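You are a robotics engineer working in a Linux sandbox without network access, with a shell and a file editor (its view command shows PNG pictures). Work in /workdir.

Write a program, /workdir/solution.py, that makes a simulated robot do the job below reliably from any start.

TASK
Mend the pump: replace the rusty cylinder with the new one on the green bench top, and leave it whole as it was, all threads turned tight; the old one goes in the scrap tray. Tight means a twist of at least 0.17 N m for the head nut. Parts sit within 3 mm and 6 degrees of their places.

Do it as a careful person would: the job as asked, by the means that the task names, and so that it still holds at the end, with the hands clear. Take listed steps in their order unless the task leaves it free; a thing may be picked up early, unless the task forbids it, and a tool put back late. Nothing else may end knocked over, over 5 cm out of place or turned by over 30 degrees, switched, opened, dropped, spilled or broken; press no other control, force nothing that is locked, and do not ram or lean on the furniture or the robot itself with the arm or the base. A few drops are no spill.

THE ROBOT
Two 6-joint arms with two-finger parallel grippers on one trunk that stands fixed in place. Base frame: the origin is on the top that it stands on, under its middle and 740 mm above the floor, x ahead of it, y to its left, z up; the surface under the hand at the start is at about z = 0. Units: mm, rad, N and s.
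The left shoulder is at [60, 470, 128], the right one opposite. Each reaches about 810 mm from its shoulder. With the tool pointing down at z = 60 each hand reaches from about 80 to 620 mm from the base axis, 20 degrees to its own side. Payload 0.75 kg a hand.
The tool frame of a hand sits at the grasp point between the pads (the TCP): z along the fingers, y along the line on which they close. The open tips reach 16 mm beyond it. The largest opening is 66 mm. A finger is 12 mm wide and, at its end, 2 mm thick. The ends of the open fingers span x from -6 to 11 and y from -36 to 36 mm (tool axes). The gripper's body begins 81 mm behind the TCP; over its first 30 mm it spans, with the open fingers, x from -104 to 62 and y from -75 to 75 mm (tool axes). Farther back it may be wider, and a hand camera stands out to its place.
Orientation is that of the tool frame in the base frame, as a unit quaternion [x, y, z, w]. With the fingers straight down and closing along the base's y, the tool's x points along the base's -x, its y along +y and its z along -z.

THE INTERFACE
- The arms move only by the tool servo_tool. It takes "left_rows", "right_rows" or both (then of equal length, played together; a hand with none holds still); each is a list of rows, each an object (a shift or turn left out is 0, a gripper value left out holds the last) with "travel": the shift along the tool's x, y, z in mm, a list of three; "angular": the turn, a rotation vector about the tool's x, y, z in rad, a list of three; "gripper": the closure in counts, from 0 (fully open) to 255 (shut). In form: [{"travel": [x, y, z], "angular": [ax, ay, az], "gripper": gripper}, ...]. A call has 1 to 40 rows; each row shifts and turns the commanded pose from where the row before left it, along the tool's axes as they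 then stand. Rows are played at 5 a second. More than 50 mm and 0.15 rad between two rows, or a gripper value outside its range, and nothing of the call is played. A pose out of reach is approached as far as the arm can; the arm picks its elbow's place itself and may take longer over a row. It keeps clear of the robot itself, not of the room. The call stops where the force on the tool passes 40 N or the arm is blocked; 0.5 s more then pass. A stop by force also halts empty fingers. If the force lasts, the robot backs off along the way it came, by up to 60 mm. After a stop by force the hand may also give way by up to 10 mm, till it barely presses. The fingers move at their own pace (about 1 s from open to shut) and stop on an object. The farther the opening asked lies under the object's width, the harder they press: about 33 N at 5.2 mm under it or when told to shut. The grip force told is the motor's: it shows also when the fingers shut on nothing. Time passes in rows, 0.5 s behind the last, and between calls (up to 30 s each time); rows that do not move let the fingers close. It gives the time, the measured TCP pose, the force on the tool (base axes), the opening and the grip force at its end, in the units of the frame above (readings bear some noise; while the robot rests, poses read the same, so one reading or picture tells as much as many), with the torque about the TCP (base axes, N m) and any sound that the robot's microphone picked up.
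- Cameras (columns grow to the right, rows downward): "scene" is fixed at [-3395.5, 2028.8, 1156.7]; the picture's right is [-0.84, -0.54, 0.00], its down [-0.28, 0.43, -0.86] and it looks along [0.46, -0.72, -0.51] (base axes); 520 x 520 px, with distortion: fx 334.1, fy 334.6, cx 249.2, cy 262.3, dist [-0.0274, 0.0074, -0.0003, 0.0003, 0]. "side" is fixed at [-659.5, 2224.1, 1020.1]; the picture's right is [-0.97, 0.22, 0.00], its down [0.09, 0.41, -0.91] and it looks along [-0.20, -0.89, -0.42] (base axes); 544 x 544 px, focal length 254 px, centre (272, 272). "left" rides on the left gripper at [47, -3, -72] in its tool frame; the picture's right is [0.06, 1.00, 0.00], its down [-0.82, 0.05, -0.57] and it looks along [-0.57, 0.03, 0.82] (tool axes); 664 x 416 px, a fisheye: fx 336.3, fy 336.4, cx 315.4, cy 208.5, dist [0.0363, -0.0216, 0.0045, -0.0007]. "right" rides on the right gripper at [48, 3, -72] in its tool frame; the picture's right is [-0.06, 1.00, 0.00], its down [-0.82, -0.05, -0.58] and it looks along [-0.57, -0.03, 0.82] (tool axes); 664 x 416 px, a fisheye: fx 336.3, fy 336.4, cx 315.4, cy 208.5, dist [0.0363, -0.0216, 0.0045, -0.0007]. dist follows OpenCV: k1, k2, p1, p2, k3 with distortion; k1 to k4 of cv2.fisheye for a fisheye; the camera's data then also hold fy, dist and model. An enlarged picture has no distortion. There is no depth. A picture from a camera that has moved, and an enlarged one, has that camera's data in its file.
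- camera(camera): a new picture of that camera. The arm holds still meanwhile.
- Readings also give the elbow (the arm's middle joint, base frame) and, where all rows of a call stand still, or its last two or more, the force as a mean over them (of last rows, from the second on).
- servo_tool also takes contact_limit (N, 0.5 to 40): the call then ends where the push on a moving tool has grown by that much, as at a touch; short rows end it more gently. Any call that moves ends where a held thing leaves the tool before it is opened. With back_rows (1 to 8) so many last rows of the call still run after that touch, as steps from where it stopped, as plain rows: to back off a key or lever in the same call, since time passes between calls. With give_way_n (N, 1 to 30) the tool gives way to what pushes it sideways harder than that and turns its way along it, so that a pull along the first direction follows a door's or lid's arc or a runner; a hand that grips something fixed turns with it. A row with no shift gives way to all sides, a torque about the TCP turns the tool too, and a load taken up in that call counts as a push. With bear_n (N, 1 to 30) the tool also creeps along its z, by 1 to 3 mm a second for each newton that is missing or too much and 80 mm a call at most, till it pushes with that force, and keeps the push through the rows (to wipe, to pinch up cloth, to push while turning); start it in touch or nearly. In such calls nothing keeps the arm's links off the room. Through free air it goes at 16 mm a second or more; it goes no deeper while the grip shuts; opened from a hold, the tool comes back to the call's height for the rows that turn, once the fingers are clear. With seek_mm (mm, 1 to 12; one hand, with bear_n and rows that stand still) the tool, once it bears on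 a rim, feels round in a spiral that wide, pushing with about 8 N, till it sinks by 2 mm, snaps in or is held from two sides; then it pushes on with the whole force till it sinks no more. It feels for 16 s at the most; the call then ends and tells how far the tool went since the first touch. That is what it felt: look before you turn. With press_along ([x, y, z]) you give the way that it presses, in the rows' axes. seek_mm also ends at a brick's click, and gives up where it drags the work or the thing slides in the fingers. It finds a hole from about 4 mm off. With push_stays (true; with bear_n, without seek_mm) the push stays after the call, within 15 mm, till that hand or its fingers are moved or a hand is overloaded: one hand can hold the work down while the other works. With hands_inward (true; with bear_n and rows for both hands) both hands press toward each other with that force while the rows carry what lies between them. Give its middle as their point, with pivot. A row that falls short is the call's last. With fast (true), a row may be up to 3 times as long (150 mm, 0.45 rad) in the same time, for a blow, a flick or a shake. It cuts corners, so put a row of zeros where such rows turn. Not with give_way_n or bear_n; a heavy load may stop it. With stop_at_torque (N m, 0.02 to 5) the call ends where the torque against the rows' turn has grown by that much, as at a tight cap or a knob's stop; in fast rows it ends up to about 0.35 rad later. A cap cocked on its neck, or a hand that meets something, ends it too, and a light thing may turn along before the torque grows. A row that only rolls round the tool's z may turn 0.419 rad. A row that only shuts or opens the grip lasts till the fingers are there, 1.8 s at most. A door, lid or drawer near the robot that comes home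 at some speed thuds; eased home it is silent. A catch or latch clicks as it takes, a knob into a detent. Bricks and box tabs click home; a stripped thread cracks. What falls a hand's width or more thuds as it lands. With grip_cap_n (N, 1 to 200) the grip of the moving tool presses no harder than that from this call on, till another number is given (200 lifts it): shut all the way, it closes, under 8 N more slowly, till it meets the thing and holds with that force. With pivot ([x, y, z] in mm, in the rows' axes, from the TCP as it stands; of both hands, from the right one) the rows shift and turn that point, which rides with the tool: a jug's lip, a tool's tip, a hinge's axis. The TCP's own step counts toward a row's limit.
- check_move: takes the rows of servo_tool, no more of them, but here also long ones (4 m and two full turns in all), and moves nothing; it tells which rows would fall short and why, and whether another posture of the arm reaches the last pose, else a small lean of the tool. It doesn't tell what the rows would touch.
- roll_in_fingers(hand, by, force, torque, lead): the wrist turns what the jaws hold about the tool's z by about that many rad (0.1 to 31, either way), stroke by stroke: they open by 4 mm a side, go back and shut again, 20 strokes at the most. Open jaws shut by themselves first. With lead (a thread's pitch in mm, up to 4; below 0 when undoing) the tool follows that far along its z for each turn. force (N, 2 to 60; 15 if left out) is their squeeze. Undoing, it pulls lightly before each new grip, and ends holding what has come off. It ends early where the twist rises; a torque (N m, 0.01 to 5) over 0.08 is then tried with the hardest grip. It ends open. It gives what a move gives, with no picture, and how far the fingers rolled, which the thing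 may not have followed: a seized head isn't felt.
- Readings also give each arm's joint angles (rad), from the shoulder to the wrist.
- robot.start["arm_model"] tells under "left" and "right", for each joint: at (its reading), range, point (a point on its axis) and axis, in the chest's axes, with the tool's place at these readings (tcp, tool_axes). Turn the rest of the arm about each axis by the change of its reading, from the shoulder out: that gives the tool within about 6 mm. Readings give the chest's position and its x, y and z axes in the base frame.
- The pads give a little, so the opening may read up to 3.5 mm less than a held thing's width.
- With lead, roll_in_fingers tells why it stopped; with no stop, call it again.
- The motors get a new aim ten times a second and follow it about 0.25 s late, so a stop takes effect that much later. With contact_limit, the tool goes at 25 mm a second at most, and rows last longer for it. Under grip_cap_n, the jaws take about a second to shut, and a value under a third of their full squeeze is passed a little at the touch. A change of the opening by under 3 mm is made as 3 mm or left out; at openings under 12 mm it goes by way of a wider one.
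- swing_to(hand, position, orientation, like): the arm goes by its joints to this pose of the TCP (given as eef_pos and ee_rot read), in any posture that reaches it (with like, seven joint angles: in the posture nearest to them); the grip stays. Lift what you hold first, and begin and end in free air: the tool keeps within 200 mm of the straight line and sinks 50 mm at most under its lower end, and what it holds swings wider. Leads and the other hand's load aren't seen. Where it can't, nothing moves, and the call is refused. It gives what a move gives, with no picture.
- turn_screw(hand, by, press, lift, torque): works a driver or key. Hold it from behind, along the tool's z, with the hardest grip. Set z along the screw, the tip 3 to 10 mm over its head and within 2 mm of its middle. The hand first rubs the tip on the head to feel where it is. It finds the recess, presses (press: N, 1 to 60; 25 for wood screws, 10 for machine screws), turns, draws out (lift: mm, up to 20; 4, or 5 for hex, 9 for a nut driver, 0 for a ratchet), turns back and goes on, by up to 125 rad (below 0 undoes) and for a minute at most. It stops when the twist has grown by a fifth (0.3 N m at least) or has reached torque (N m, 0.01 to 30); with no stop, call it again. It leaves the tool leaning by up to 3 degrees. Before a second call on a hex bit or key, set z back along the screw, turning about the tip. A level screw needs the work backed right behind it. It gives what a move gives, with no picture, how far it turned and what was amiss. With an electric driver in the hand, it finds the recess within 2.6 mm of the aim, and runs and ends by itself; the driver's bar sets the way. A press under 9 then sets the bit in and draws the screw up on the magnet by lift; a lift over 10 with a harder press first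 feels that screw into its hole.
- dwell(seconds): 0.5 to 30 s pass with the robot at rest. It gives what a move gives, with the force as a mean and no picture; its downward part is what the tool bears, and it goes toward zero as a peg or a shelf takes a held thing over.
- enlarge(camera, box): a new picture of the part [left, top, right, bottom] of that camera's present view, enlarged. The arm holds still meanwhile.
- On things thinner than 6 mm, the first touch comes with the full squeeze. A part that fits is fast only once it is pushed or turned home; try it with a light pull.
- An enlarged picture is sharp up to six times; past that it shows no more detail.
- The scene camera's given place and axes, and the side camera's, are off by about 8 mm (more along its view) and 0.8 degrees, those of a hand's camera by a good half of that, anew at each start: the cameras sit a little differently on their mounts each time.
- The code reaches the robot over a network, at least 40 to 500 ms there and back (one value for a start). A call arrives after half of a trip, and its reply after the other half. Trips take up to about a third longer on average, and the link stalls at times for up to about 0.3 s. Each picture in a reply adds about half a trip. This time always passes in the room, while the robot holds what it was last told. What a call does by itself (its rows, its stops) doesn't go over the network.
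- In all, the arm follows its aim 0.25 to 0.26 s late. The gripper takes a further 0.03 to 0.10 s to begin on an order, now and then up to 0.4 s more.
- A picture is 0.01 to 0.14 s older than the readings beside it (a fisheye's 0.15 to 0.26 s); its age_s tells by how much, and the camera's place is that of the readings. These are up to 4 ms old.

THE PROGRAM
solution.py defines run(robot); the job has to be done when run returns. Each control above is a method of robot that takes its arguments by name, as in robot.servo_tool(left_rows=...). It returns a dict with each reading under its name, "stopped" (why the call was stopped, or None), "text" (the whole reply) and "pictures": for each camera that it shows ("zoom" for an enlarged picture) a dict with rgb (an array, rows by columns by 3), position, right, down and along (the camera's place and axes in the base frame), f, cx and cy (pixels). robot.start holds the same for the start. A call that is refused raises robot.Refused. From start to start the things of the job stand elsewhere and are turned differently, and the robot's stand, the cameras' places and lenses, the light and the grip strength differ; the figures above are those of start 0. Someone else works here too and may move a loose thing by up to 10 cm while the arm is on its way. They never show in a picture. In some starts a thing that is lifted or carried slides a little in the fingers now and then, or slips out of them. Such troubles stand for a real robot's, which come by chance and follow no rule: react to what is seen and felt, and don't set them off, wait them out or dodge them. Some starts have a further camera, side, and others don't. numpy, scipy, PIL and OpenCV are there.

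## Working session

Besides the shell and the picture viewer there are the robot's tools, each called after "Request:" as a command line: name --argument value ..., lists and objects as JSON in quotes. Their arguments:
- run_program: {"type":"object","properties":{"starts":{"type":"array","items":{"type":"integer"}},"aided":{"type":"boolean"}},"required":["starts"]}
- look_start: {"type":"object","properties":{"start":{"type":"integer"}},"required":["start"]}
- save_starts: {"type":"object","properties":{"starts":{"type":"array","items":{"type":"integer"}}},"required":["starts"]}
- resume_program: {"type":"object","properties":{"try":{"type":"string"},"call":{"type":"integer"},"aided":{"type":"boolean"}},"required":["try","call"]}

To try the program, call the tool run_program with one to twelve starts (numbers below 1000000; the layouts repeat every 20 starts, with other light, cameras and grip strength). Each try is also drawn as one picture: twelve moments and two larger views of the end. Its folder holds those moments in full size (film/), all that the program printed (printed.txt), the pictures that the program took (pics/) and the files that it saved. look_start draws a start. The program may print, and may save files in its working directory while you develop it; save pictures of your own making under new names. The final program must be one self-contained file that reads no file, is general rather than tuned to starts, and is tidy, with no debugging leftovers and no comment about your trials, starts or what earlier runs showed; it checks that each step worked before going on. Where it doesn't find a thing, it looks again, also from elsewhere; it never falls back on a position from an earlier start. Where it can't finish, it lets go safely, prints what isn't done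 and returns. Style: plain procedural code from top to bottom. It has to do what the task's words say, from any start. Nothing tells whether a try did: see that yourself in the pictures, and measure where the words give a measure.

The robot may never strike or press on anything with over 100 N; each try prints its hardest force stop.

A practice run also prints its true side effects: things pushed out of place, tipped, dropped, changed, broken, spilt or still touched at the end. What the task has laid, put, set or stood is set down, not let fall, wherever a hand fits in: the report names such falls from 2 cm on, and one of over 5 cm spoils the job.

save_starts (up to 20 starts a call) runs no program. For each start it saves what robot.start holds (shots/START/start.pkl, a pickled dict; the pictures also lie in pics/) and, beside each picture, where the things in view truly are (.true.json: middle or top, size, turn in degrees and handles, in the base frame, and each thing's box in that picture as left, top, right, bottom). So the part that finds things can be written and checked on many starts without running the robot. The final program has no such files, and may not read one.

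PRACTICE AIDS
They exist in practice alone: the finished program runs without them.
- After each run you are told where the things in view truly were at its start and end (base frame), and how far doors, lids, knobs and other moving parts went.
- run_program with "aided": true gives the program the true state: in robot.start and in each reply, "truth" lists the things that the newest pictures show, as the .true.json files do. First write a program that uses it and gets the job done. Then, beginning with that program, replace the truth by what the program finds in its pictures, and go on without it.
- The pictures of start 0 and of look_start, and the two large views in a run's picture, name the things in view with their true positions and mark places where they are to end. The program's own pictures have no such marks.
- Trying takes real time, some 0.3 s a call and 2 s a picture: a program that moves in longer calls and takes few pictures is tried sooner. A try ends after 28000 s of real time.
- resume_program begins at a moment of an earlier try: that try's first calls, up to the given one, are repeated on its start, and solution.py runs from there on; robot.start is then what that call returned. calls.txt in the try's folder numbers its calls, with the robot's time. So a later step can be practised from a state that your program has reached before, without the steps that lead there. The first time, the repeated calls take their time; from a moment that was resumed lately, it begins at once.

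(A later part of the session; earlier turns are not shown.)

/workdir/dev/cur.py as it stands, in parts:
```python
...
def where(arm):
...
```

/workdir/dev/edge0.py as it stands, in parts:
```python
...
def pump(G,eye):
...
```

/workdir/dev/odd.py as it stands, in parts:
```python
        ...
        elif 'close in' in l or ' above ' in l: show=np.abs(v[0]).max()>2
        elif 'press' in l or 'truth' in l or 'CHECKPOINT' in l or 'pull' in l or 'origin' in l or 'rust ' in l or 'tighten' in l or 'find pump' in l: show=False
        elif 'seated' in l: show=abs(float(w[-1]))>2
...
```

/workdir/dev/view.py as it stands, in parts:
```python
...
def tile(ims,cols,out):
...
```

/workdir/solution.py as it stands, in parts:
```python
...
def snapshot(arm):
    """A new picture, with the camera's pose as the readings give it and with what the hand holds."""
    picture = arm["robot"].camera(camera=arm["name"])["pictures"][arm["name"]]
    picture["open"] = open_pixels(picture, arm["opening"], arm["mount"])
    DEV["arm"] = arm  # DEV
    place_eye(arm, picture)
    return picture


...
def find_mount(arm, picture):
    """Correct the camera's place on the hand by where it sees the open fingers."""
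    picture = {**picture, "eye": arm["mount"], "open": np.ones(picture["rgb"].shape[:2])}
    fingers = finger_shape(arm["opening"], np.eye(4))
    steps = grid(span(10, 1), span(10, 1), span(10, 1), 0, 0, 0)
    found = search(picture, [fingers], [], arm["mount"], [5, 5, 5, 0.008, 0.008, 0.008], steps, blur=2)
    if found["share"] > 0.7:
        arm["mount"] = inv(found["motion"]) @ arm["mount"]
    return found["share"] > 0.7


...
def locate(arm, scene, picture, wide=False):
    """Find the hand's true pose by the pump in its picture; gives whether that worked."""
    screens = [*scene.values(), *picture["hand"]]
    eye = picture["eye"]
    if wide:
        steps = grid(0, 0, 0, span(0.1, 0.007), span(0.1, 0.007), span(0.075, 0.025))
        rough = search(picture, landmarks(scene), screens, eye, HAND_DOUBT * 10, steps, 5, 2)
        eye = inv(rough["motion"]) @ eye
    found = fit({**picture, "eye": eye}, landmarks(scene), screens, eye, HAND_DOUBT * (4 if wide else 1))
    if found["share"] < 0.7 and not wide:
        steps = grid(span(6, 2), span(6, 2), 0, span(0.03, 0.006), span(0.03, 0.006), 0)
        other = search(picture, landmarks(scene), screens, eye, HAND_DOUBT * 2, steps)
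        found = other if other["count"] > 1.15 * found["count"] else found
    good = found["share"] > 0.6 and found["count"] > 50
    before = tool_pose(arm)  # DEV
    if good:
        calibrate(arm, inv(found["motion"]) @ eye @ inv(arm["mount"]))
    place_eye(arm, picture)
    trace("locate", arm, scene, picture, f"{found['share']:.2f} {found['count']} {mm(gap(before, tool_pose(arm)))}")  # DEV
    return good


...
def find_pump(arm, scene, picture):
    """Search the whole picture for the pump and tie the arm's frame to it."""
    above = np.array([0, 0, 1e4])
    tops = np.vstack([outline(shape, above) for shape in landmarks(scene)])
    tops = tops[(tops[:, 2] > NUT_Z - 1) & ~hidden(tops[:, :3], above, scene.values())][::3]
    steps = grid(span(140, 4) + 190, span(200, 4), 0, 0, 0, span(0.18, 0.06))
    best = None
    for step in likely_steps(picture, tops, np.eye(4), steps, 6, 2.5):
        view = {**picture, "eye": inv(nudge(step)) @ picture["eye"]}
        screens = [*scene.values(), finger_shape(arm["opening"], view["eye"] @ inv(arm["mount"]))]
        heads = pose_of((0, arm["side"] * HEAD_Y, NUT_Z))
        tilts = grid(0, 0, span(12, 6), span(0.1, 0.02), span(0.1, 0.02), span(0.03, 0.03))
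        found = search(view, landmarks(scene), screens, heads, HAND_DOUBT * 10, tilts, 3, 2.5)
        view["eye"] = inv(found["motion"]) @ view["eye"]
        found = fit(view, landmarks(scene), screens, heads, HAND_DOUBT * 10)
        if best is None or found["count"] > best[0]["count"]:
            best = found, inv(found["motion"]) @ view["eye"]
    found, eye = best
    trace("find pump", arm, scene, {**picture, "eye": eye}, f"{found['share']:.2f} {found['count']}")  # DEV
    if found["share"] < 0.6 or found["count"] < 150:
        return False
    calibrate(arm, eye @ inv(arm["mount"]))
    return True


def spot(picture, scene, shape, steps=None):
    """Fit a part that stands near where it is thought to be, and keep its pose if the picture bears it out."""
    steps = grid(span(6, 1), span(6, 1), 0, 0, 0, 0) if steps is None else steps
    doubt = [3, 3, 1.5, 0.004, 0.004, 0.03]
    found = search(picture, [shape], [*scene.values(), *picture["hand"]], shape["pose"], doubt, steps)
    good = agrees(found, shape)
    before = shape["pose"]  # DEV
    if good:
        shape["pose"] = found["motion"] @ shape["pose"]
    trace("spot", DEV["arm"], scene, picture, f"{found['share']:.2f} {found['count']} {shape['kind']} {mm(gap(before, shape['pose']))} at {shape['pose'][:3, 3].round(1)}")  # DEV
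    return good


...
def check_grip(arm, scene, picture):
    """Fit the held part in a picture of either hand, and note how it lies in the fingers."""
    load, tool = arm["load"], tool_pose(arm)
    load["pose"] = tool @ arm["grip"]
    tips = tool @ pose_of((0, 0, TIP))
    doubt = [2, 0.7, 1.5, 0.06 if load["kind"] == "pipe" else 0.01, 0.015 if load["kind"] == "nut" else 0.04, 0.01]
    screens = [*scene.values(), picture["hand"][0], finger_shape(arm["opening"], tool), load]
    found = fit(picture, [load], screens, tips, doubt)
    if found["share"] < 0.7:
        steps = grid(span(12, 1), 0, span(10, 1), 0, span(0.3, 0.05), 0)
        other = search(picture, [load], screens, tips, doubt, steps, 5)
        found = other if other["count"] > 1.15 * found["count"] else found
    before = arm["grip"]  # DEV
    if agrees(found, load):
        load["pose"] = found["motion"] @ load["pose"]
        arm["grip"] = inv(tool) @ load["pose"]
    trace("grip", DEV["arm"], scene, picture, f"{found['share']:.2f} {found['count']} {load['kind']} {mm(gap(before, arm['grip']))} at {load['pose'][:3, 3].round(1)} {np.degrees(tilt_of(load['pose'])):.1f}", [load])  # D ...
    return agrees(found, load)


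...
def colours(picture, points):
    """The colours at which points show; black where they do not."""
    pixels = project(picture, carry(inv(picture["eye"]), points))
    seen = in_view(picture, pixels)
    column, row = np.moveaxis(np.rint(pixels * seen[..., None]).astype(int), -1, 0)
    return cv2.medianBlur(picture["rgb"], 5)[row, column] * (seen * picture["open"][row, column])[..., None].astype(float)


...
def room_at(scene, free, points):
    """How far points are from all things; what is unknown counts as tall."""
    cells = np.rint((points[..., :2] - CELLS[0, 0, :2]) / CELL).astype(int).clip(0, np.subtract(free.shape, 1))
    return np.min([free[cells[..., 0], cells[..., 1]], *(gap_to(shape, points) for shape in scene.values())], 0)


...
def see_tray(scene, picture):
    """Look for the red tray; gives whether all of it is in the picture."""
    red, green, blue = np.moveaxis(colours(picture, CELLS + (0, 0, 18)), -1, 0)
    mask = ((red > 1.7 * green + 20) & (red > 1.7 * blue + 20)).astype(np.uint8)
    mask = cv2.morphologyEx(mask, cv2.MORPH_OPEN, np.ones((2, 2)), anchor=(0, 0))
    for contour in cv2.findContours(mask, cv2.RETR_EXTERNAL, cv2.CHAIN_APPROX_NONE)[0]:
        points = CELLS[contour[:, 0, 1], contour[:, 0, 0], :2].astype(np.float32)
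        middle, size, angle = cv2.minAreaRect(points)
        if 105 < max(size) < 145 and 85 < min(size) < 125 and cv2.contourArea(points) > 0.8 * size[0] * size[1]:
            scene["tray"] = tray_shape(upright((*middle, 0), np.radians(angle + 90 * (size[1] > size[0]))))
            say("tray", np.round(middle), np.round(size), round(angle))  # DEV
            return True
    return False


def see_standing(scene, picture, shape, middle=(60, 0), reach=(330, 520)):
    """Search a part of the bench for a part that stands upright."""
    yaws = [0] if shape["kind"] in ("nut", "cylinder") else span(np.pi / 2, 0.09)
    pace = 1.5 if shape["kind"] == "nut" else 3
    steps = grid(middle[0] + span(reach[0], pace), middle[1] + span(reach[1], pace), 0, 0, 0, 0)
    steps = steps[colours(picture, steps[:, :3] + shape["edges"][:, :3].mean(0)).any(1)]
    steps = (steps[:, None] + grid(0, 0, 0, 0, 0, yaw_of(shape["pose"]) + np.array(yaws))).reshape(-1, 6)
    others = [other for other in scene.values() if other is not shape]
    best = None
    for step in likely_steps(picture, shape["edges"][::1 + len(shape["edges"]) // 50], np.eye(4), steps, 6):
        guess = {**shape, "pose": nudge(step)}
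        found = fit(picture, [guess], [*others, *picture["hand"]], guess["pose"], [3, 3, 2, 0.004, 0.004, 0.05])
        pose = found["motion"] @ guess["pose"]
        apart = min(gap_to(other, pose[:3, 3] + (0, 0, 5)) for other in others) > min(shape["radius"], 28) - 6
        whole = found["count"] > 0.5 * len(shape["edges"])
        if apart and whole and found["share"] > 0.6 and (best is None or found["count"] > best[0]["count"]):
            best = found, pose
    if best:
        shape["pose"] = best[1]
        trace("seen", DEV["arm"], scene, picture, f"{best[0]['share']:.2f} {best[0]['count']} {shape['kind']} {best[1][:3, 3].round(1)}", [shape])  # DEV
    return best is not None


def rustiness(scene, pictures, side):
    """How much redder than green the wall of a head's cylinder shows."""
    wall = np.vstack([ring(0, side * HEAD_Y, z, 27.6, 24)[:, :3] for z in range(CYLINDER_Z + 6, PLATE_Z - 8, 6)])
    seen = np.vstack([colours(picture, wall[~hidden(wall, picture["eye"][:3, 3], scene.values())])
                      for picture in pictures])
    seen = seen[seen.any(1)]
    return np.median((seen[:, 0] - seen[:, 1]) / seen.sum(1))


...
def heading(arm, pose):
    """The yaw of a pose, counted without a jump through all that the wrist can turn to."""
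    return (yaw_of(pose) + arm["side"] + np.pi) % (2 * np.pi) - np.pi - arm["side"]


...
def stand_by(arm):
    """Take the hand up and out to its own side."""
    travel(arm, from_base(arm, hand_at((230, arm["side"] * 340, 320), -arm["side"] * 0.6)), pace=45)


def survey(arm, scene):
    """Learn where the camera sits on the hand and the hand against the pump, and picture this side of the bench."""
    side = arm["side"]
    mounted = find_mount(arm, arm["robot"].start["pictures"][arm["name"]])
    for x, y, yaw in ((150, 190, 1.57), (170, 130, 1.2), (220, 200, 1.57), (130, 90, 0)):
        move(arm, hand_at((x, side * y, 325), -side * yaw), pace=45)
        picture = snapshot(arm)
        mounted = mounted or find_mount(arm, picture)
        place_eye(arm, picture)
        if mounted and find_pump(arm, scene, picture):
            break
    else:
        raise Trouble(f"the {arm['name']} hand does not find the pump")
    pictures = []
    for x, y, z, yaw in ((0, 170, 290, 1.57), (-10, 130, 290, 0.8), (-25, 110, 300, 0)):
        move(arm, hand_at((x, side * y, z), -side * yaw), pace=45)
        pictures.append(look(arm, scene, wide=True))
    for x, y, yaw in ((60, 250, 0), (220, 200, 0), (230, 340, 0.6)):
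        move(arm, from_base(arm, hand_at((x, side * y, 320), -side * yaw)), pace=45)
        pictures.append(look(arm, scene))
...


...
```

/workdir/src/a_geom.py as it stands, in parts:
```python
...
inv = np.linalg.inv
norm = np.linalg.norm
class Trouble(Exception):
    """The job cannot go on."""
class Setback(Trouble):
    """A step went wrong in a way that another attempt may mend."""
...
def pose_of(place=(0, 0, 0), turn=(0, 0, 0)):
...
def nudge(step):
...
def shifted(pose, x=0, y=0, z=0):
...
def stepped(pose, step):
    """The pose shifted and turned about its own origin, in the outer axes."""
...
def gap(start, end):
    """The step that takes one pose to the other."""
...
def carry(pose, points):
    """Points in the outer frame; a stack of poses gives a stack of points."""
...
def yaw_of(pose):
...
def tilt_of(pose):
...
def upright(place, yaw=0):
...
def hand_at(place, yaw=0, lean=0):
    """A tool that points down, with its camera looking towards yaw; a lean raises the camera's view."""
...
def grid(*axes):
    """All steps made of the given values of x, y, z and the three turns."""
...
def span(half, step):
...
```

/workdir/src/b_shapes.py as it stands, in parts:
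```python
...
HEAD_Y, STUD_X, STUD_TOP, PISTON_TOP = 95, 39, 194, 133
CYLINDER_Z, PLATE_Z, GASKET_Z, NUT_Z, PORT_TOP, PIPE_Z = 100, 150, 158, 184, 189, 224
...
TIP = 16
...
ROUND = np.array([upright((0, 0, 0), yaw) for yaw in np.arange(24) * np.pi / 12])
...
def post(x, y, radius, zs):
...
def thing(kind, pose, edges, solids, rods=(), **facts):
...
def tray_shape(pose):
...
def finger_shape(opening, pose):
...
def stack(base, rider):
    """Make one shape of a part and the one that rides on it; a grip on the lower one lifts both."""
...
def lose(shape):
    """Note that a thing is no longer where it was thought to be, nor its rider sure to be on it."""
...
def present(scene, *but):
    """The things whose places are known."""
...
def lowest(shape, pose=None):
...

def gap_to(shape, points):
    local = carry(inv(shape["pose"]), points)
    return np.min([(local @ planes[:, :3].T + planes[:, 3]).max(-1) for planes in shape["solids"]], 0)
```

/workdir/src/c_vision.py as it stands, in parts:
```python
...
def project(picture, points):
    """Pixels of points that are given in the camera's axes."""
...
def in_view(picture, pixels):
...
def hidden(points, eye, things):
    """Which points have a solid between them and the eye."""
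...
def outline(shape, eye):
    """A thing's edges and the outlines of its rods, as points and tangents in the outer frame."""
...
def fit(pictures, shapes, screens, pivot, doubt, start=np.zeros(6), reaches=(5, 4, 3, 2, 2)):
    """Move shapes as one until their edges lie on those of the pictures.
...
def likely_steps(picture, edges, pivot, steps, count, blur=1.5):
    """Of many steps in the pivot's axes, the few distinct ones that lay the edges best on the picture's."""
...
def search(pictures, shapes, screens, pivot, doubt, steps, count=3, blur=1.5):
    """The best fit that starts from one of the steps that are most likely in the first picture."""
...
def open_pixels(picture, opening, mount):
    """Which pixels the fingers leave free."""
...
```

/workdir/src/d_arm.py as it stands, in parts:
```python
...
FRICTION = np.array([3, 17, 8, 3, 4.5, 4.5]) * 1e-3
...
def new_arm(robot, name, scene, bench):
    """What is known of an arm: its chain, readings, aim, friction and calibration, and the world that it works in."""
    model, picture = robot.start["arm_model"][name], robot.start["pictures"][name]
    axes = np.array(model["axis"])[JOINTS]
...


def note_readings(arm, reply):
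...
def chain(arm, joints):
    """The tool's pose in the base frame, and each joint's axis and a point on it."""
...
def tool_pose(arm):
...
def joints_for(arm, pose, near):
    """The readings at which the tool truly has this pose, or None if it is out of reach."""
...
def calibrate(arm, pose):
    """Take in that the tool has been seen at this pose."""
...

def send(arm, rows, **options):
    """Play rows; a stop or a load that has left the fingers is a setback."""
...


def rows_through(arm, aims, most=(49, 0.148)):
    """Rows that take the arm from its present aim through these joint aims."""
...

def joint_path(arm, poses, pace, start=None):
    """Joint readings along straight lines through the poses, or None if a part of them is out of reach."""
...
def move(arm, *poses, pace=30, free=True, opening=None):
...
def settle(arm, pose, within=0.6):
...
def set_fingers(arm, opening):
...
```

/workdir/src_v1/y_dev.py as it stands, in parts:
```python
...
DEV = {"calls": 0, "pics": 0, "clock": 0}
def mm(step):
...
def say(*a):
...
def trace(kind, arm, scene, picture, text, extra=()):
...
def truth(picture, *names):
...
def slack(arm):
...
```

```bash
cd /workdir && python3 - <<'E'
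b=open('src/b_shapes.py').read()
i=b.index('def gap_to')
b=b[:i]+'''def gap_to(shape, points):
    """About how far points lie outside a thing."""
    local = carry(inv(shape["pose"]), points)
    gaps = np.maximum(shape["corners"].min(0) - local, local - shape["corners"].max(0)).max(-1)
    near = gaps < 40
    gaps[near] = np.min([(local[near] @ planes[:, :3].T + planes[:, 3]).max(-1) for planes in shape["solids"]], 0)
    return gaps


'''
open('src/b_shapes.py','w').write(b)
d=open('src/d_arm.py').read()
i=d.index('def send(');j=d.index('def rows_through')
d=d[:i]+'''def take_reply(arm, reply):
    """Note the readings; a stop, or a load that has left the fingers, is a setback."""
    note_readings(arm, reply)
    stop = reply["stopped"] or ("out of reach" in reply["text"] and "a pose is out of reach")
    if stop:
        arm["aim"], arm["aim doubt"] = arm["joints"], 2 * FRICTION
    load = arm["load"]
    if load and ("left the tool" in str(stop) or arm["opening"] < arm["held at"] / 2):
        arm["load"], load["pose"] = None, tool_pose(arm) @ arm["grip"]
        lose(load)
        raise Setback(f"the {load['kind']} slipped out of the fingers")
    if stop:
        raise Setback(stop)


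def send(arm, rows, **options):
    for first in range(0, len(rows), 40):
        take_reply(arm, arm["robot"].servo_tool(**{arm["name"] + "_rows": rows[first:first + 40]}, **options))


'''+d[j:]
open('src/d_arm.py','w').write(d)
E
cat > src/e_look.py <<'E'
# ---------------------------------------------------------------- looking

HAND_DOUBT = np.array([1.2, 1.2, 1.2, 0.005, 0.005, 0.005])


def snapshot(arm):
    """A new picture, with the camera's pose as the readings give it and with what the hand holds."""
    reply = arm["robot"].camera(camera=arm["name"])
    take_reply(arm, reply)
    picture = reply["pictures"][arm["name"]]
    picture["open"] = open_pixels(picture, arm["opening"], arm["mount"])
    DEV["arm"] = arm  # DEV
    place_eye(arm, picture)
    return picture


def place_eye(arm, picture):
    tool = tool_pose(arm)
    picture["eye"] = tool @ arm["mount"]
    picture["hand"] = [finger_shape(arm["opening"], tool)]
    if arm["load"]:
        arm["load"]["pose"] = tool @ arm["grip"]
        picture["hand"].append(arm["load"])


def find_mount(arm, picture):
    """Correct the camera's place on the hand by where it sees the open fingers."""
    picture = {**picture, "eye": arm["mount"], "hand": [], "open": np.ones(picture["rgb"].shape[:2])}
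    fingers = finger_shape(arm["opening"], np.eye(4))
    steps = grid(span(10, 1), span(10, 1), span(10, 1), 0, 0, 0)
    found = search([picture], [fingers], [], arm["mount"], [5, 5, 5, 0.008, 0.008, 0.008], steps, blur=2)
    if found["share"] > 0.7:
        arm["mount"] = inv(found["motion"]) @ arm["mount"]
    return found["share"] > 0.7


def landmarks(scene):
    return [shape for shape in scene.values() if shape["state"] == "fixed"]


def look(arm, wide=False):
    """A new picture; where it shows enough of the pump, that tells the hand's true pose."""
    picture = snapshot(arm)
    marks, screens, eye = landmarks(arm["scene"]), present(arm["scene"]), picture["eye"]
    if wide:
        steps = grid(0, 0, 0, span(0.1, 0.007), span(0.1, 0.007), span(0.075, 0.025))
        eye = inv(search([picture], marks, screens, eye, HAND_DOUBT * 10, steps, 5, 2)["motion"]) @ eye
    found = fit([{**picture, "eye": eye}], marks, screens, eye, HAND_DOUBT * (4 if wide else 1))
    if found["share"] < 0.7 and not wide:
        steps = grid(span(6, 2), span(6, 2), 0, span(0.03, 0.006), span(0.03, 0.006), 0)
        other = search([picture], marks, screens, eye, HAND_DOUBT * 2, steps)
        found = other if other["count"] > 1.15 * found["count"] else found
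    before = tool_pose(arm)  # DEV
    if found["share"] > 0.6 and found["count"] > 50:
        calibrate(arm, inv(found["motion"]) @ eye @ inv(arm["mount"]))
        place_eye(arm, picture)
    trace("locate", arm, picture, f"{found['share']:.2f} {found['count']} {mm(gap(before, tool_pose(arm)))}")  # DEV
    return picture


def find_pump(arm, picture):
    """Search the whole picture for the pump and tie the arm's frame to it."""
    marks, above = landmarks(arm["scene"]), np.array([0, 0, 1e4])
    tops = np.vstack([outline(shape, above) for shape in marks])
    tops = tops[(tops[:, 2] > NUT_Z - 1) & ~hidden(tops[:, :3], above, marks)][::3]
    steps = grid(span(140, 4) + 190, span(200, 4), 0, 0, 0, span(0.18, 0.06))
    tilts = grid(0, 0, span(12, 6), span(0.1, 0.02), span(0.1, 0.02), span(0.03, 0.03))
    head, tries = pose_of((0, arm["side"] * HEAD_Y, NUT_Z)), []
    for step in likely_steps(picture, tops, np.eye(4), steps, 6, 2.5):
        eye = inv(nudge(step)) @ picture["eye"]
        view = {**picture, "eye": eye, "hand": [finger_shape(arm["opening"], eye @ inv(arm["mount"]))]}
        view["eye"] = inv(search([view], marks, marks, head, HAND_DOUBT * 10, tilts, 3, 2.5)["motion"]) @ eye
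        found = fit([view], marks, marks, head, HAND_DOUBT * 10)
        tries.append({**found, "eye": inv(found["motion"]) @ view["eye"]})
    best = max(tries, key=lambda found: found["count"])
    trace("find pump", arm, {**picture, "eye": best["eye"]}, f"{best['share']:.2f} {best['count']}")  # DEV
    if best["share"] < 0.6 or best["count"] < 150:
        return False
    calibrate(arm, best["eye"] @ inv(arm["mount"]))
    return True


def agrees(found, shape):
    return found["share"] > (0.45 if shape["kind"] == "nut" else 0.55) and found["count"] >= 20


def spot(pictures, scene, shape):
    """Fit a thing that lies near where it is thought to be, and keep its pose if the pictures bear it out."""
    tilt = 0.004 if tilt_of(shape["pose"]) < 0.03 else 0.04
    found = search(pictures, [shape], present(scene), pose_of(shape["pose"][:3, 3]), [3, 3, 1.5, tilt, tilt, 0.03],
                   grid(span(6, 1), span(6, 1), 0, 0, 0, 0))
    before = shape["pose"]  # DEV
    if agrees(found, shape):
        shape["pose"] = found["motion"] @ shape["pose"]
    trace("spot", DEV["arm"], pictures[-1], f"{found['share']:.2f} {found['count']} {shape['kind']} {mm(gap(before, shape['pose']))} at {shape['pose'][:3, 3].round(1)}")  # DEV
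    return agrees(found, shape)


def confirm(arm, shape):
    """Look whether a thing is where it is thought to be."""
    if not spot([look(arm)], arm["scene"], shape):
        lose(shape)
        raise Setback(f"the {shape['kind']} is not where it was")


def check_grip(arm, pictures=None):
    """Fit the held part in pictures of either hand, and note how it lies in the fingers."""
    pictures = pictures or [look(arm)]
    load, tool = arm["load"], tool_pose(arm)
    load["pose"] = tool @ arm["grip"]
    tips = tool @ pose_of((0, 0, TIP))
    doubt = [2, 0.7, 1.5, 0.06 if load["kind"] == "pipe" else 0.01, 0.015 if load["kind"] == "nut" else 0.04, 0.01]
    doubt = np.multiply(doubt, len(pictures))
    screens = [*present(arm["scene"]), finger_shape(arm["opening"], tool)]
    found = fit(pictures, [load], screens, tips, doubt)
    if found["share"] < 0.7:
        steps = grid(span(12, 1), 0, span(10, 1), 0, span(0.3, 0.05), 0)
        other = search(pictures, [load], screens, tips, doubt, steps, 5)
        found = other if other["count"] > 1.15 * found["count"] else found
    before = arm["grip"]  # DEV
    if agrees(found, load):
        load["pose"] = found["motion"] @ load["pose"]
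        arm["grip"] = inv(tool) @ load["pose"]
    trace("grip", DEV["arm"], pictures[-1], f"{found['share']:.2f} {found['count']} {load['kind']} {mm(gap(before, arm['grip']))} at {load['pose'][:3, 3].round(1)} {np.degrees(tilt_of(load['pose'])):.1f}", [load])  # DEV
    truth(pictures[-1], load)  # DEV


E
cat > src/f_survey.py <<'E'
# ---------------------------------------------------------------- the bench

CELL = 5
CELLS = np.stack(np.meshgrid(span(380, CELL) + 60, span(680, CELL), 0, indexing="ij"), -1)[:, :, 0]
HAND_BODY = np.array([(0, -45, -100, 36), (0, 45, -100, 36), (45, 0, -82, 20), (-78, 0, -110, 32), (-40, 0, -125, 32),
                      (0, 0, -150, 42), (0, 0, -205, 45)])


def colours(picture, points):
    """The colours at which points show; black where they do not."""
    pixels = project(picture, carry(inv(picture["eye"]), points))
    seen = in_view(picture, pixels)
    column, row = np.moveaxis(np.rint(pixels * seen[..., None]).astype(int), -1, 0)
    seen = seen & (picture["open"][row, column] > 0)
    return cv2.medianBlur(picture["rgb"], 5)[row, column] * seen[..., None].astype(float)


def map_bench(bench, scene, pictures):
    """Note for each cell the distance to whatever is neither the bare green top nor a known thing."""
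    known = bench.setdefault("known", np.zeros(CELLS.shape[:2], bool))
    for picture in pictures:
        red, green, blue = np.moveaxis(colours(picture, CELLS), -1, 0)
        known |= (green > 1.15 * red + 4) & (green > 1.03 * blue) & (green > 25)
    for shape in present(scene):
        known |= gap_to(shape, CELLS + (0, 0, 2)) < 22
    whole = cv2.morphologyEx(known.astype(np.uint8), cv2.MORPH_CLOSE, np.ones((7, 7)))
    bench["free"] = cv2.distanceTransform(np.pad(whole, 1), cv2.DIST_L2, 5)[1:-1, 1:-1] * CELL


def room_at(arm, points, *but):
    """How far points are from all things; what is unknown counts as tall."""
    free = arm["bench"]["free"]
    cells = np.rint((points[..., :2] - CELLS[0, 0, :2]) / CELL).astype(int).clip(0, np.subtract(free.shape, 1))
    gaps = [gap_to(shape, points) for shape in present(arm["scene"], *but)]
    return np.min([free[cells[..., 0], cells[..., 1]], *gaps], 0)


def hand_balls(opening):
    """The hand as balls in the tool's axes: middles and radii."""
    tip = np.array([(x, y, TIP, 0) for x in (-1.2, 3.7, 8.7) for y in (0, 2.5)])
    root = np.array([(x, y, -45, 0) for x in (-24, 0, 22) for y in (6, 30)])
    finger = np.vstack([*np.linspace(tip, root, 7), (0, 24, -62, 26)]) + (0, opening / 2, 0, 0)
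    return np.vstack([finger, finger * (1, -1, 1, 1), HAND_BODY])


def room_for(arm, balls, poses, *but):
    """How much room balls that ride with the tool have at each of its poses."""
    return (room_at(arm, carry(np.array(poses), balls[:, :3]), *but) - balls[:, 3]).min(1)


def see_tray(scene, picture):
    """Look for the red tray; gives whether all of it is in the picture."""
    red, green, blue = np.moveaxis(colours(picture, CELLS + (0, 0, 18)), -1, 0)
    mask = ((red > 1.7 * green + 20) & (red > 1.7 * blue + 20)).astype(np.uint8)
    mask = cv2.morphologyEx(mask, cv2.MORPH_OPEN, np.ones((2, 2)), anchor=(0, 0))
    for contour in cv2.findContours(mask, cv2.RETR_EXTERNAL, cv2.CHAIN_APPROX_NONE)[0]:
        points = CELLS[contour[:, 0, 1], contour[:, 0, 0], :2].astype(np.float32)
        middle, size, angle = cv2.minAreaRect(points)
        if 105 < max(size) < 145 and 85 < min(size) < 125 and cv2.contourArea(points) > 0.8 * size[0] * size[1]:
            scene["tray"] = tray_shape(upright((*middle, 0), np.radians(angle + 90 * (size[1] > size[0]))))
            say("tray", np.round(middle), np.round(size), round(angle))  # DEV
            return True
    return False


def see_standing(scene, picture, shape, middle=(60, 0), reach=(330, 520)):
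    """Search a part of the bench for a part that stands upright."""
    steps = grid(middle[0] + span(reach[0], 3), middle[1] + span(reach[1], 3), 0, 0, 0, 0)
    steps = steps[colours(picture, steps[:, :3] + shape["edges"][:, :3].mean(0)).any(1)]
    others = present(scene, shape)
    best = None
    for step in likely_steps(picture, shape["edges"][::1 + len(shape["edges"]) // 50], np.eye(4), steps, 6):
        guess = {**shape, "pose": nudge(step)}
        found = fit([picture], [guess], others, guess["pose"], [3, 3, 2, 0.004, 0.004, 0.05])
        pose = found["motion"] @ guess["pose"]
        apart = min(gap_to(other, pose[None, :3, 3] + (0, 0, 5)) for other in others) > 22
        whole = found["count"] > 0.5 * len(shape["edges"])
        if apart and whole and found["share"] > 0.6 and (best is None or found["count"] > best[0]["count"]):
            best = found, pose
    if best:
        shape["pose"] = best[1]
        trace("seen", DEV["arm"], picture, f"{best[0]['share']:.2f} {best[0]['count']} {shape['kind']} {best[1][:3, 3].round(1)}", [shape])  # DEV
    return best is not None


def rustiness(scene, pictures, side):
    """How much redder than green the wall of a head's cylinder shows."""
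    wall = post(0, side * HEAD_Y, 27.8, range(CYLINDER_Z + 6, PLATE_Z - 8, 4))
    seen = np.vstack([colours(picture, wall[~hidden(wall, picture["eye"][:3, 3], present(scene))])
                      for picture in pictures])
    seen = seen[seen.any(1)]
    return np.median((seen[:, 0] - seen[:, 1]) / seen.sum(1))


# ---------------------------------------------------------------- getting about

def from_base(arm, pose):
    return nudge(arm["calibration"][:6]) @ pose


def from_shoulder(arm, places):
    return norm((places - carry(from_base(arm, np.eye(4)), arm["points"][0]))[..., :2], axis=-1)


def heading(arm, pose):
    """The yaw of a pose, counted without a jump through all that the wrist can turn to."""
    return (yaw_of(pose) + arm["side"] + np.pi) % (2 * np.pi) - np.pi - arm["side"]


def between(arm, start, end):
    """Evenly spaced poses from one pose to another, turning the way that the wrist can."""
    yaws = heading(arm, start), heading(arm, end)
    first, last = (stepped(pose, np.eye(6)[5] * -yaw) for pose, yaw in zip((start, end), yaws))
    step = gap(first, last)
    count = int(max(norm(step[:3]) / 30, norm(step[3:]) / 0.12, abs(yaws[1] - yaws[0]) / 0.12)) + 1
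    return [stepped(stepped(first, step * share), np.eye(6)[5] * np.interp(share, (0, 1), yaws))
            for share in np.linspace(0, 1, count + 1)]


def balls_with(shape, grip, opening):
    """The hand with a part in it."""
    return np.vstack([hand_balls(opening), np.pad(carry(grip, shape["corners"]), ((0, 0), (0, 1)))])


def route(arm, start, end, balls, *but):
    """Poses that lead up, across and down again, no higher than things are in the way."""
    if norm(end[:2, 3] - start[:2, 3]) < 20 and norm(gap(start, end)[3:]) < 0.2:
        return [end]
    for height in range(110, 300, 15):
        across = between(arm, *(shifted(pose, z=max(0, height - pose[2, 3])) for pose in (start, end)))
        if room_for(arm, balls, across, *but).min() > 17:
            break
    return [*across, end]


def reachable(arm, poses):
    """Whether the hand gets through the poses, with its forearm off the things and clear of the robot itself."""
    path = joint_path(arm, poses, 45)
    if path is None:
        return False
    elbow, _, wrist = carry(from_base(arm, np.eye(4)), chain(arm, path[-1])[2][2:5])
    if min(gap_to(shape, np.linspace(elbow, wrist, 8)).min() for shape in present(arm["scene"])) < 45:
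        return False
    rows = rows_through(arm, path[::-(len(path) // 12 + 1)][::-1], most=(1e3, 9))
    return "fall short" not in arm["robot"].check_move(**{arm["name"] + "_rows": rows})["text"]


def travel(arm, pose, pace=35, opening=None):
    balls = balls_with(arm["load"], arm["grip"], arm["opening"]) if arm["load"] else hand_balls(66)
    move(arm, *route(arm, tool_pose(arm), pose, balls), pace=pace, opening=opening)


def stand_by(arm):
    """Take the hand up and out to its own side."""
    pose = from_base(arm, hand_at((230, arm["side"] * 340, 320), -arm["side"] * 0.6))
    if norm(gap(tool_pose(arm), pose)[:3]) > 25:
        travel(arm, pose, pace=45)


def survey(arm):
    """Learn where the camera sits on the hand and the hand against the pump, and picture this side of the bench."""
    side = arm["side"]
    mounted = find_mount(arm, arm["robot"].start["pictures"][arm["name"]])
    for x, y, yaw in ((150, 190, 1.57), (170, 130, 1.2), (220, 200, 1.57), (130, 90, 0)):
        move(arm, hand_at((x, side * y, 325), -side * yaw), pace=45)
        picture = snapshot(arm)
        mounted = mounted or find_mount(arm, picture)
        place_eye(arm, picture)
        if mounted and find_pump(arm, picture):
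            break
    else:
        raise Trouble(f"the {arm['name']} hand does not find the pump")
    pictures = []
    for x, y, z, yaw in ((0, 170, 290, 1.57), (-10, 130, 290, 0.8), (-25, 110, 300, 0)):
        move(arm, hand_at((x, side * y, z), -side * yaw), pace=45)
        pictures.append(look(arm, wide=True))
    for x, y, yaw in ((60, 250, 0), (220, 200, 0), (230, 340, 0.6)):
        move(arm, from_base(arm, hand_at((x, side * y, 320), -side * yaw)), pace=45)
        pictures.append(look(arm))
    return pictures


def look_around(arm, point, distance, count):
    """Pictures of a point from sides that lie as far apart as the hand's reach allows."""
    stand_by(arm["other"])
    aim = arm["mount"] @ pose_of((0, 0.22 * distance, distance))
    aim = pose_of(-aim[:3, 3])
    poses = np.vstack([pose_of(point) @ ROUND[::2] @ hand_at((0, 0, 0), 0, lean) @ aim for lean in (-0.15, 0.1, 0.4)])
    poses = poses[room_for(arm, hand_balls(66), poses) > 25]
    eyes = (poses @ arm["mount"])[:, :3, 3]
    blind = np.array([hidden(point[None], eye, present(arm["scene"]))[0] for eye in eyes])
    apart = 400 - 0.1 * norm(poses[:, :3, 3] - tool_pose(arm)[:3, 3], axis=1)
    pictures = []
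    while len(pictures) < count and (apart > 30).any():
        index = np.where(apart > 30, apart * (1 - 0.7 * blind), 0).argmax()
        apart[index] = 0
        if reachable(arm, route(arm, tool_pose(arm), poses[index], hand_balls(66))):
            travel(arm, poses[index], pace=45, opening=66)
            pictures.append(look(arm))
            apart = np.minimum(apart, norm(eyes - eyes[index], axis=1))
    return pictures


E
cat > src/g_handle.py <<'E'
# ---------------------------------------------------------------- handling parts

PAD_X = 3.5


def pinch(shape, lean=0):
    """The tool's usual pose on a part, in the part's axes; a nut lies on the axis of the wrist."""
    return hand_at((0, 0, shape["pinch"]), 0, lean) @ pose_of((0 if shape["kind"] == "nut" else -PAD_X, 0, -TIP))


def ajar(width):
    return min(width + 22, 66)


def backed(tool, distance):
    return tool @ pose_of((0, 0, -distance))


def with_load(arm, pose):
    return pose @ inv(arm["grip"])


def unsettle(arm):
    arm["aim doubt"] = np.maximum(arm["aim doubt"], 0.008)


def approach(arm, shape, hold):
    """The way from where the hand is to a hold on a part."""
    tool = shape["pose"] @ hold
    return [*route(arm, tool_pose(arm), backed(tool, 80), hand_balls(66)), tool]


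def close_in(arm, shape, hold, width):
    """Bring the open fingers round a part, looking on the way whether it is still there."""
    stand_by(arm["other"])
    for distance in (80, 28):
        travel(arm, backed(shape["pose"] @ hold, distance), opening=ajar(width))
        look(arm) if shape["state"] == "fixed" else confirm(arm, shape)
    target = shape["pose"] @ hold
    move(arm, backed(target, 24), backed(target, 4), pace=8)
    settle(arm, backed(target, 4))
    move(arm, target, pace=3, free=target[2, 3] > 50)
    say("close in", shape["kind"], mm(gap(target, tool_pose(arm))))  # DEV


def grab(arm, shape, width):
    """Shut the fingers on a part, and see that they stop at its width."""
    set_fingers(arm, 0)
    say("grab", shape["kind"], arm["opening"])  # DEV
    if abs(arm["opening"] - width) > (1.3 if shape["kind"] == "gasket" else 2.8):
        set_fingers(arm, ajar(width))
        lose(shape)
        raise Setback(f"the {shape['kind']} is not gripped")
    grip = inv(tool_pose(arm)) @ shape["pose"]
    grip[1, 3] -= carry(grip, middle_of(shape))[1] if shape["kind"] != "pipe" else grip[1, 3]
    arm["load"], arm["grip"], arm["held at"], shape["state"] = shape, grip, arm["opening"], "held"
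    unsettle(arm)


def lift_off(arm):
    """Raise the held part straight up until it is clear of the studs or the bench."""
    tool, bottom = tool_pose(arm), lowest(arm["load"], tool_pose(arm) @ arm["grip"])
    move(arm, shifted(tool, z=6), pace=2.5)
    move(arm, shifted(tool, z=max(STUD_TOP + 12 - bottom, 12) if bottom > CYLINDER_Z - 10 else 30), pace=6)
    check_grip(arm)


def pick_up(arm, shape, hold, width=None):
    close_in(arm, shape, hold, width or shape["width"])
    grab(arm, shape, width or shape["width"])
    lift_off(arm)


def press_to(arm, pose, beyond, pace=2.5):
    """Lower the load to a pose and aim a little beyond; gives by how much it stays short."""
    target = with_load(arm, pose)
    move(arm, shifted(target, z=-beyond), pace=pace, free=False)
    say("   press", mm(gap(target, tool_pose(arm))), slack(arm))  # DEV
    return (tool_pose(arm) @ arm["grip"])[2, 3] - pose[2, 3]


def let_go(arm):
    """Stop pressing and open the fingers."""
    move(arm, tool_pose(arm), free=False)
    load, arm["load"] = arm["load"], None
    load["pose"], load["state"] = tool_pose(arm) @ arm["grip"], "loose"
    set_fingers(arm, arm["opening"] + 16)
    unsettle(arm)


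def draw_back(arm, distance=70):
    move(arm, backed(tool_pose(arm), 30), backed(tool_pose(arm), distance), pace=12)


def free_places(arm, shape, hold, lying=np.eye(4), user=None):
    """Poses on the bench for a part that is to lie so, the best first: near, with room, and in the user's reach."""
    lying = shifted(lying, *-carry(lying, middle_of(shape))[:2], -lowest(shape, lying))
    radius = norm(carry(lying, shape["corners"])[:, :2], axis=1).max()
    places = CELLS[::3, ::3].reshape(-1, 3)
    places = places[(np.abs(from_shoulder(user or arm, places) - 380) < 160) & (from_shoulder(arm, places) < 600)]
    room = room_at(arm, places + (0, 0, 5), shape) - radius
    places, room = places[room > 22], room[room > 22]
    start = shape["pose"] @ hold
    below = np.min([gap_to(other, np.linspace(start[:3, 3] * (1, 1, 0), places, 6) + (0, 0, 3)).min(0)
                    for other in present(arm["scene"], shape, arm["scene"]["body"])], 0)
    costs = norm((places - start[:3, 3])[:, :2], axis=1) + 1.5 * (radius + 15 - below).clip(0)
    options = []
    for turn in ROUND[::2]:
        poses = np.tile(turn @ lying, (len(places), 1, 1))
        poses[:, :3, 3] += places
        least = np.minimum(room, room_for(arm, hand_balls(66), poses @ hold, shape))
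        swing = abs(heading(arm, poses[0] @ hold) - heading(arm, start)) if len(poses) else 0
        options += zip((costs - 8 * least.clip(max=35) + 15 * swing)[least > 12], poses[least > 12])
    return [pose for _, pose in sorted(options, key=lambda option: option[0])]


def deliverable(arm, shape, hold, pose):
    """Whether the hand can carry a part from where it is to a pose."""
    start, end = shifted(shape["pose"] @ hold, z=30), pose @ hold
    if joints_for(arm, end, arm["joints"]) is None:
        return False
    way = route(arm, start, shifted(end, z=35), balls_with(shape, inv(hold), 66), shape)
    return reachable(arm, [*route(arm, tool_pose(arm), start, hand_balls(66)), *way, end])


def free_place(arm, shape, hold):
    for pose in free_places(arm, shape, hold)[:300]:
        if deliverable(arm, shape, hold, pose):
            return pose
    raise Trouble(f"there is no free place for the {shape['kind']}")


def set_down(arm, pose):
    """Lower the held part from above a pose until it rests there, and leave it."""
    load = arm["load"]
    check_grip(arm)
    move(arm, with_load(arm, shifted(pose, z=7)), pace=6)
    for depth in (2, 5, 8, 12):
        if press_to(arm, pose, depth) + depth > 1.5:
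            break
    let_go(arm)
    draw_back(arm)
    confirm(arm, load)


def bring_over(arm, pose, height=35):
    travel(arm, with_load(arm, shifted(pose, z=height)), pace=25)


def put_on(arm, seat, entry, beyond=3, watch=None):
    """Lower the held part onto its seat; its origin is at the height entry when it meets what guides it."""
    load, above = arm["load"], shifted(seat, z=entry - seat[2, 3])
    for _ in range(4):
        for height in (20, 5):
            move(arm, with_load(arm, shifted(above, z=height)), pace=6)
            check_grip(arm, watch and watch())
        settle(arm, with_load(arm, shifted(above, z=4)), 0.4)
        say("  above", mm(gap(with_load(arm, shifted(above, z=4)), tool_pose(arm))))  # DEV
        press_to(arm, shifted(above, z=-4), 1, pace=1.5)
        check_grip(arm, watch and watch())
        if load["pose"][2, 3] < entry - 1.5 and tilt_of(load["pose"]) < 0.04:
            for push in (beyond, beyond + 5):
                if press_to(arm, seat, push, pace=3) < 2.5:
                    return
        move(arm, shifted(tool_pose(arm), z=max(entry + 8 - (tool_pose(arm) @ arm["grip"])[2, 3], 5)), pace=5)
    raise Setback(f"the {load['kind']} does not go on")


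def seated(shape):
    """Whether a part sits in its place on the pump."""
    miss = shape["pose"][:3, 3] - shape["seat"][:3, 3]
    turned = abs(np.sin(yaw_of(shape["pose"]) - yaw_of(shape["seat"]))) > 0.07 and len(shape["twins"]) < len(ROUND)
    return shape["state"] != "lost" and norm(miss) < 3 and tilt_of(shape["pose"]) < 0.06 and not turned


def leave_seated(arm):
    """Let go of a part on its seat, and look that it stays there."""
    load = arm["load"]
    let_go(arm)
    draw_back(arm)
    load["pose"] = upright(load["seat"][:3, 3], yaw_of(load["pose"]))
    confirm(arm, load)
    truth(LAST[0], load)  # DEV
    if not seated(load):
        raise Setback(f"the {load['kind']} does not sit right")


E
cat >> src/b_shapes.py <<'E'
def middle_of(shape):
    return (shape["corners"].min(0) + shape["corners"].max(0)) / 2


E
```

```text
(no output)
```

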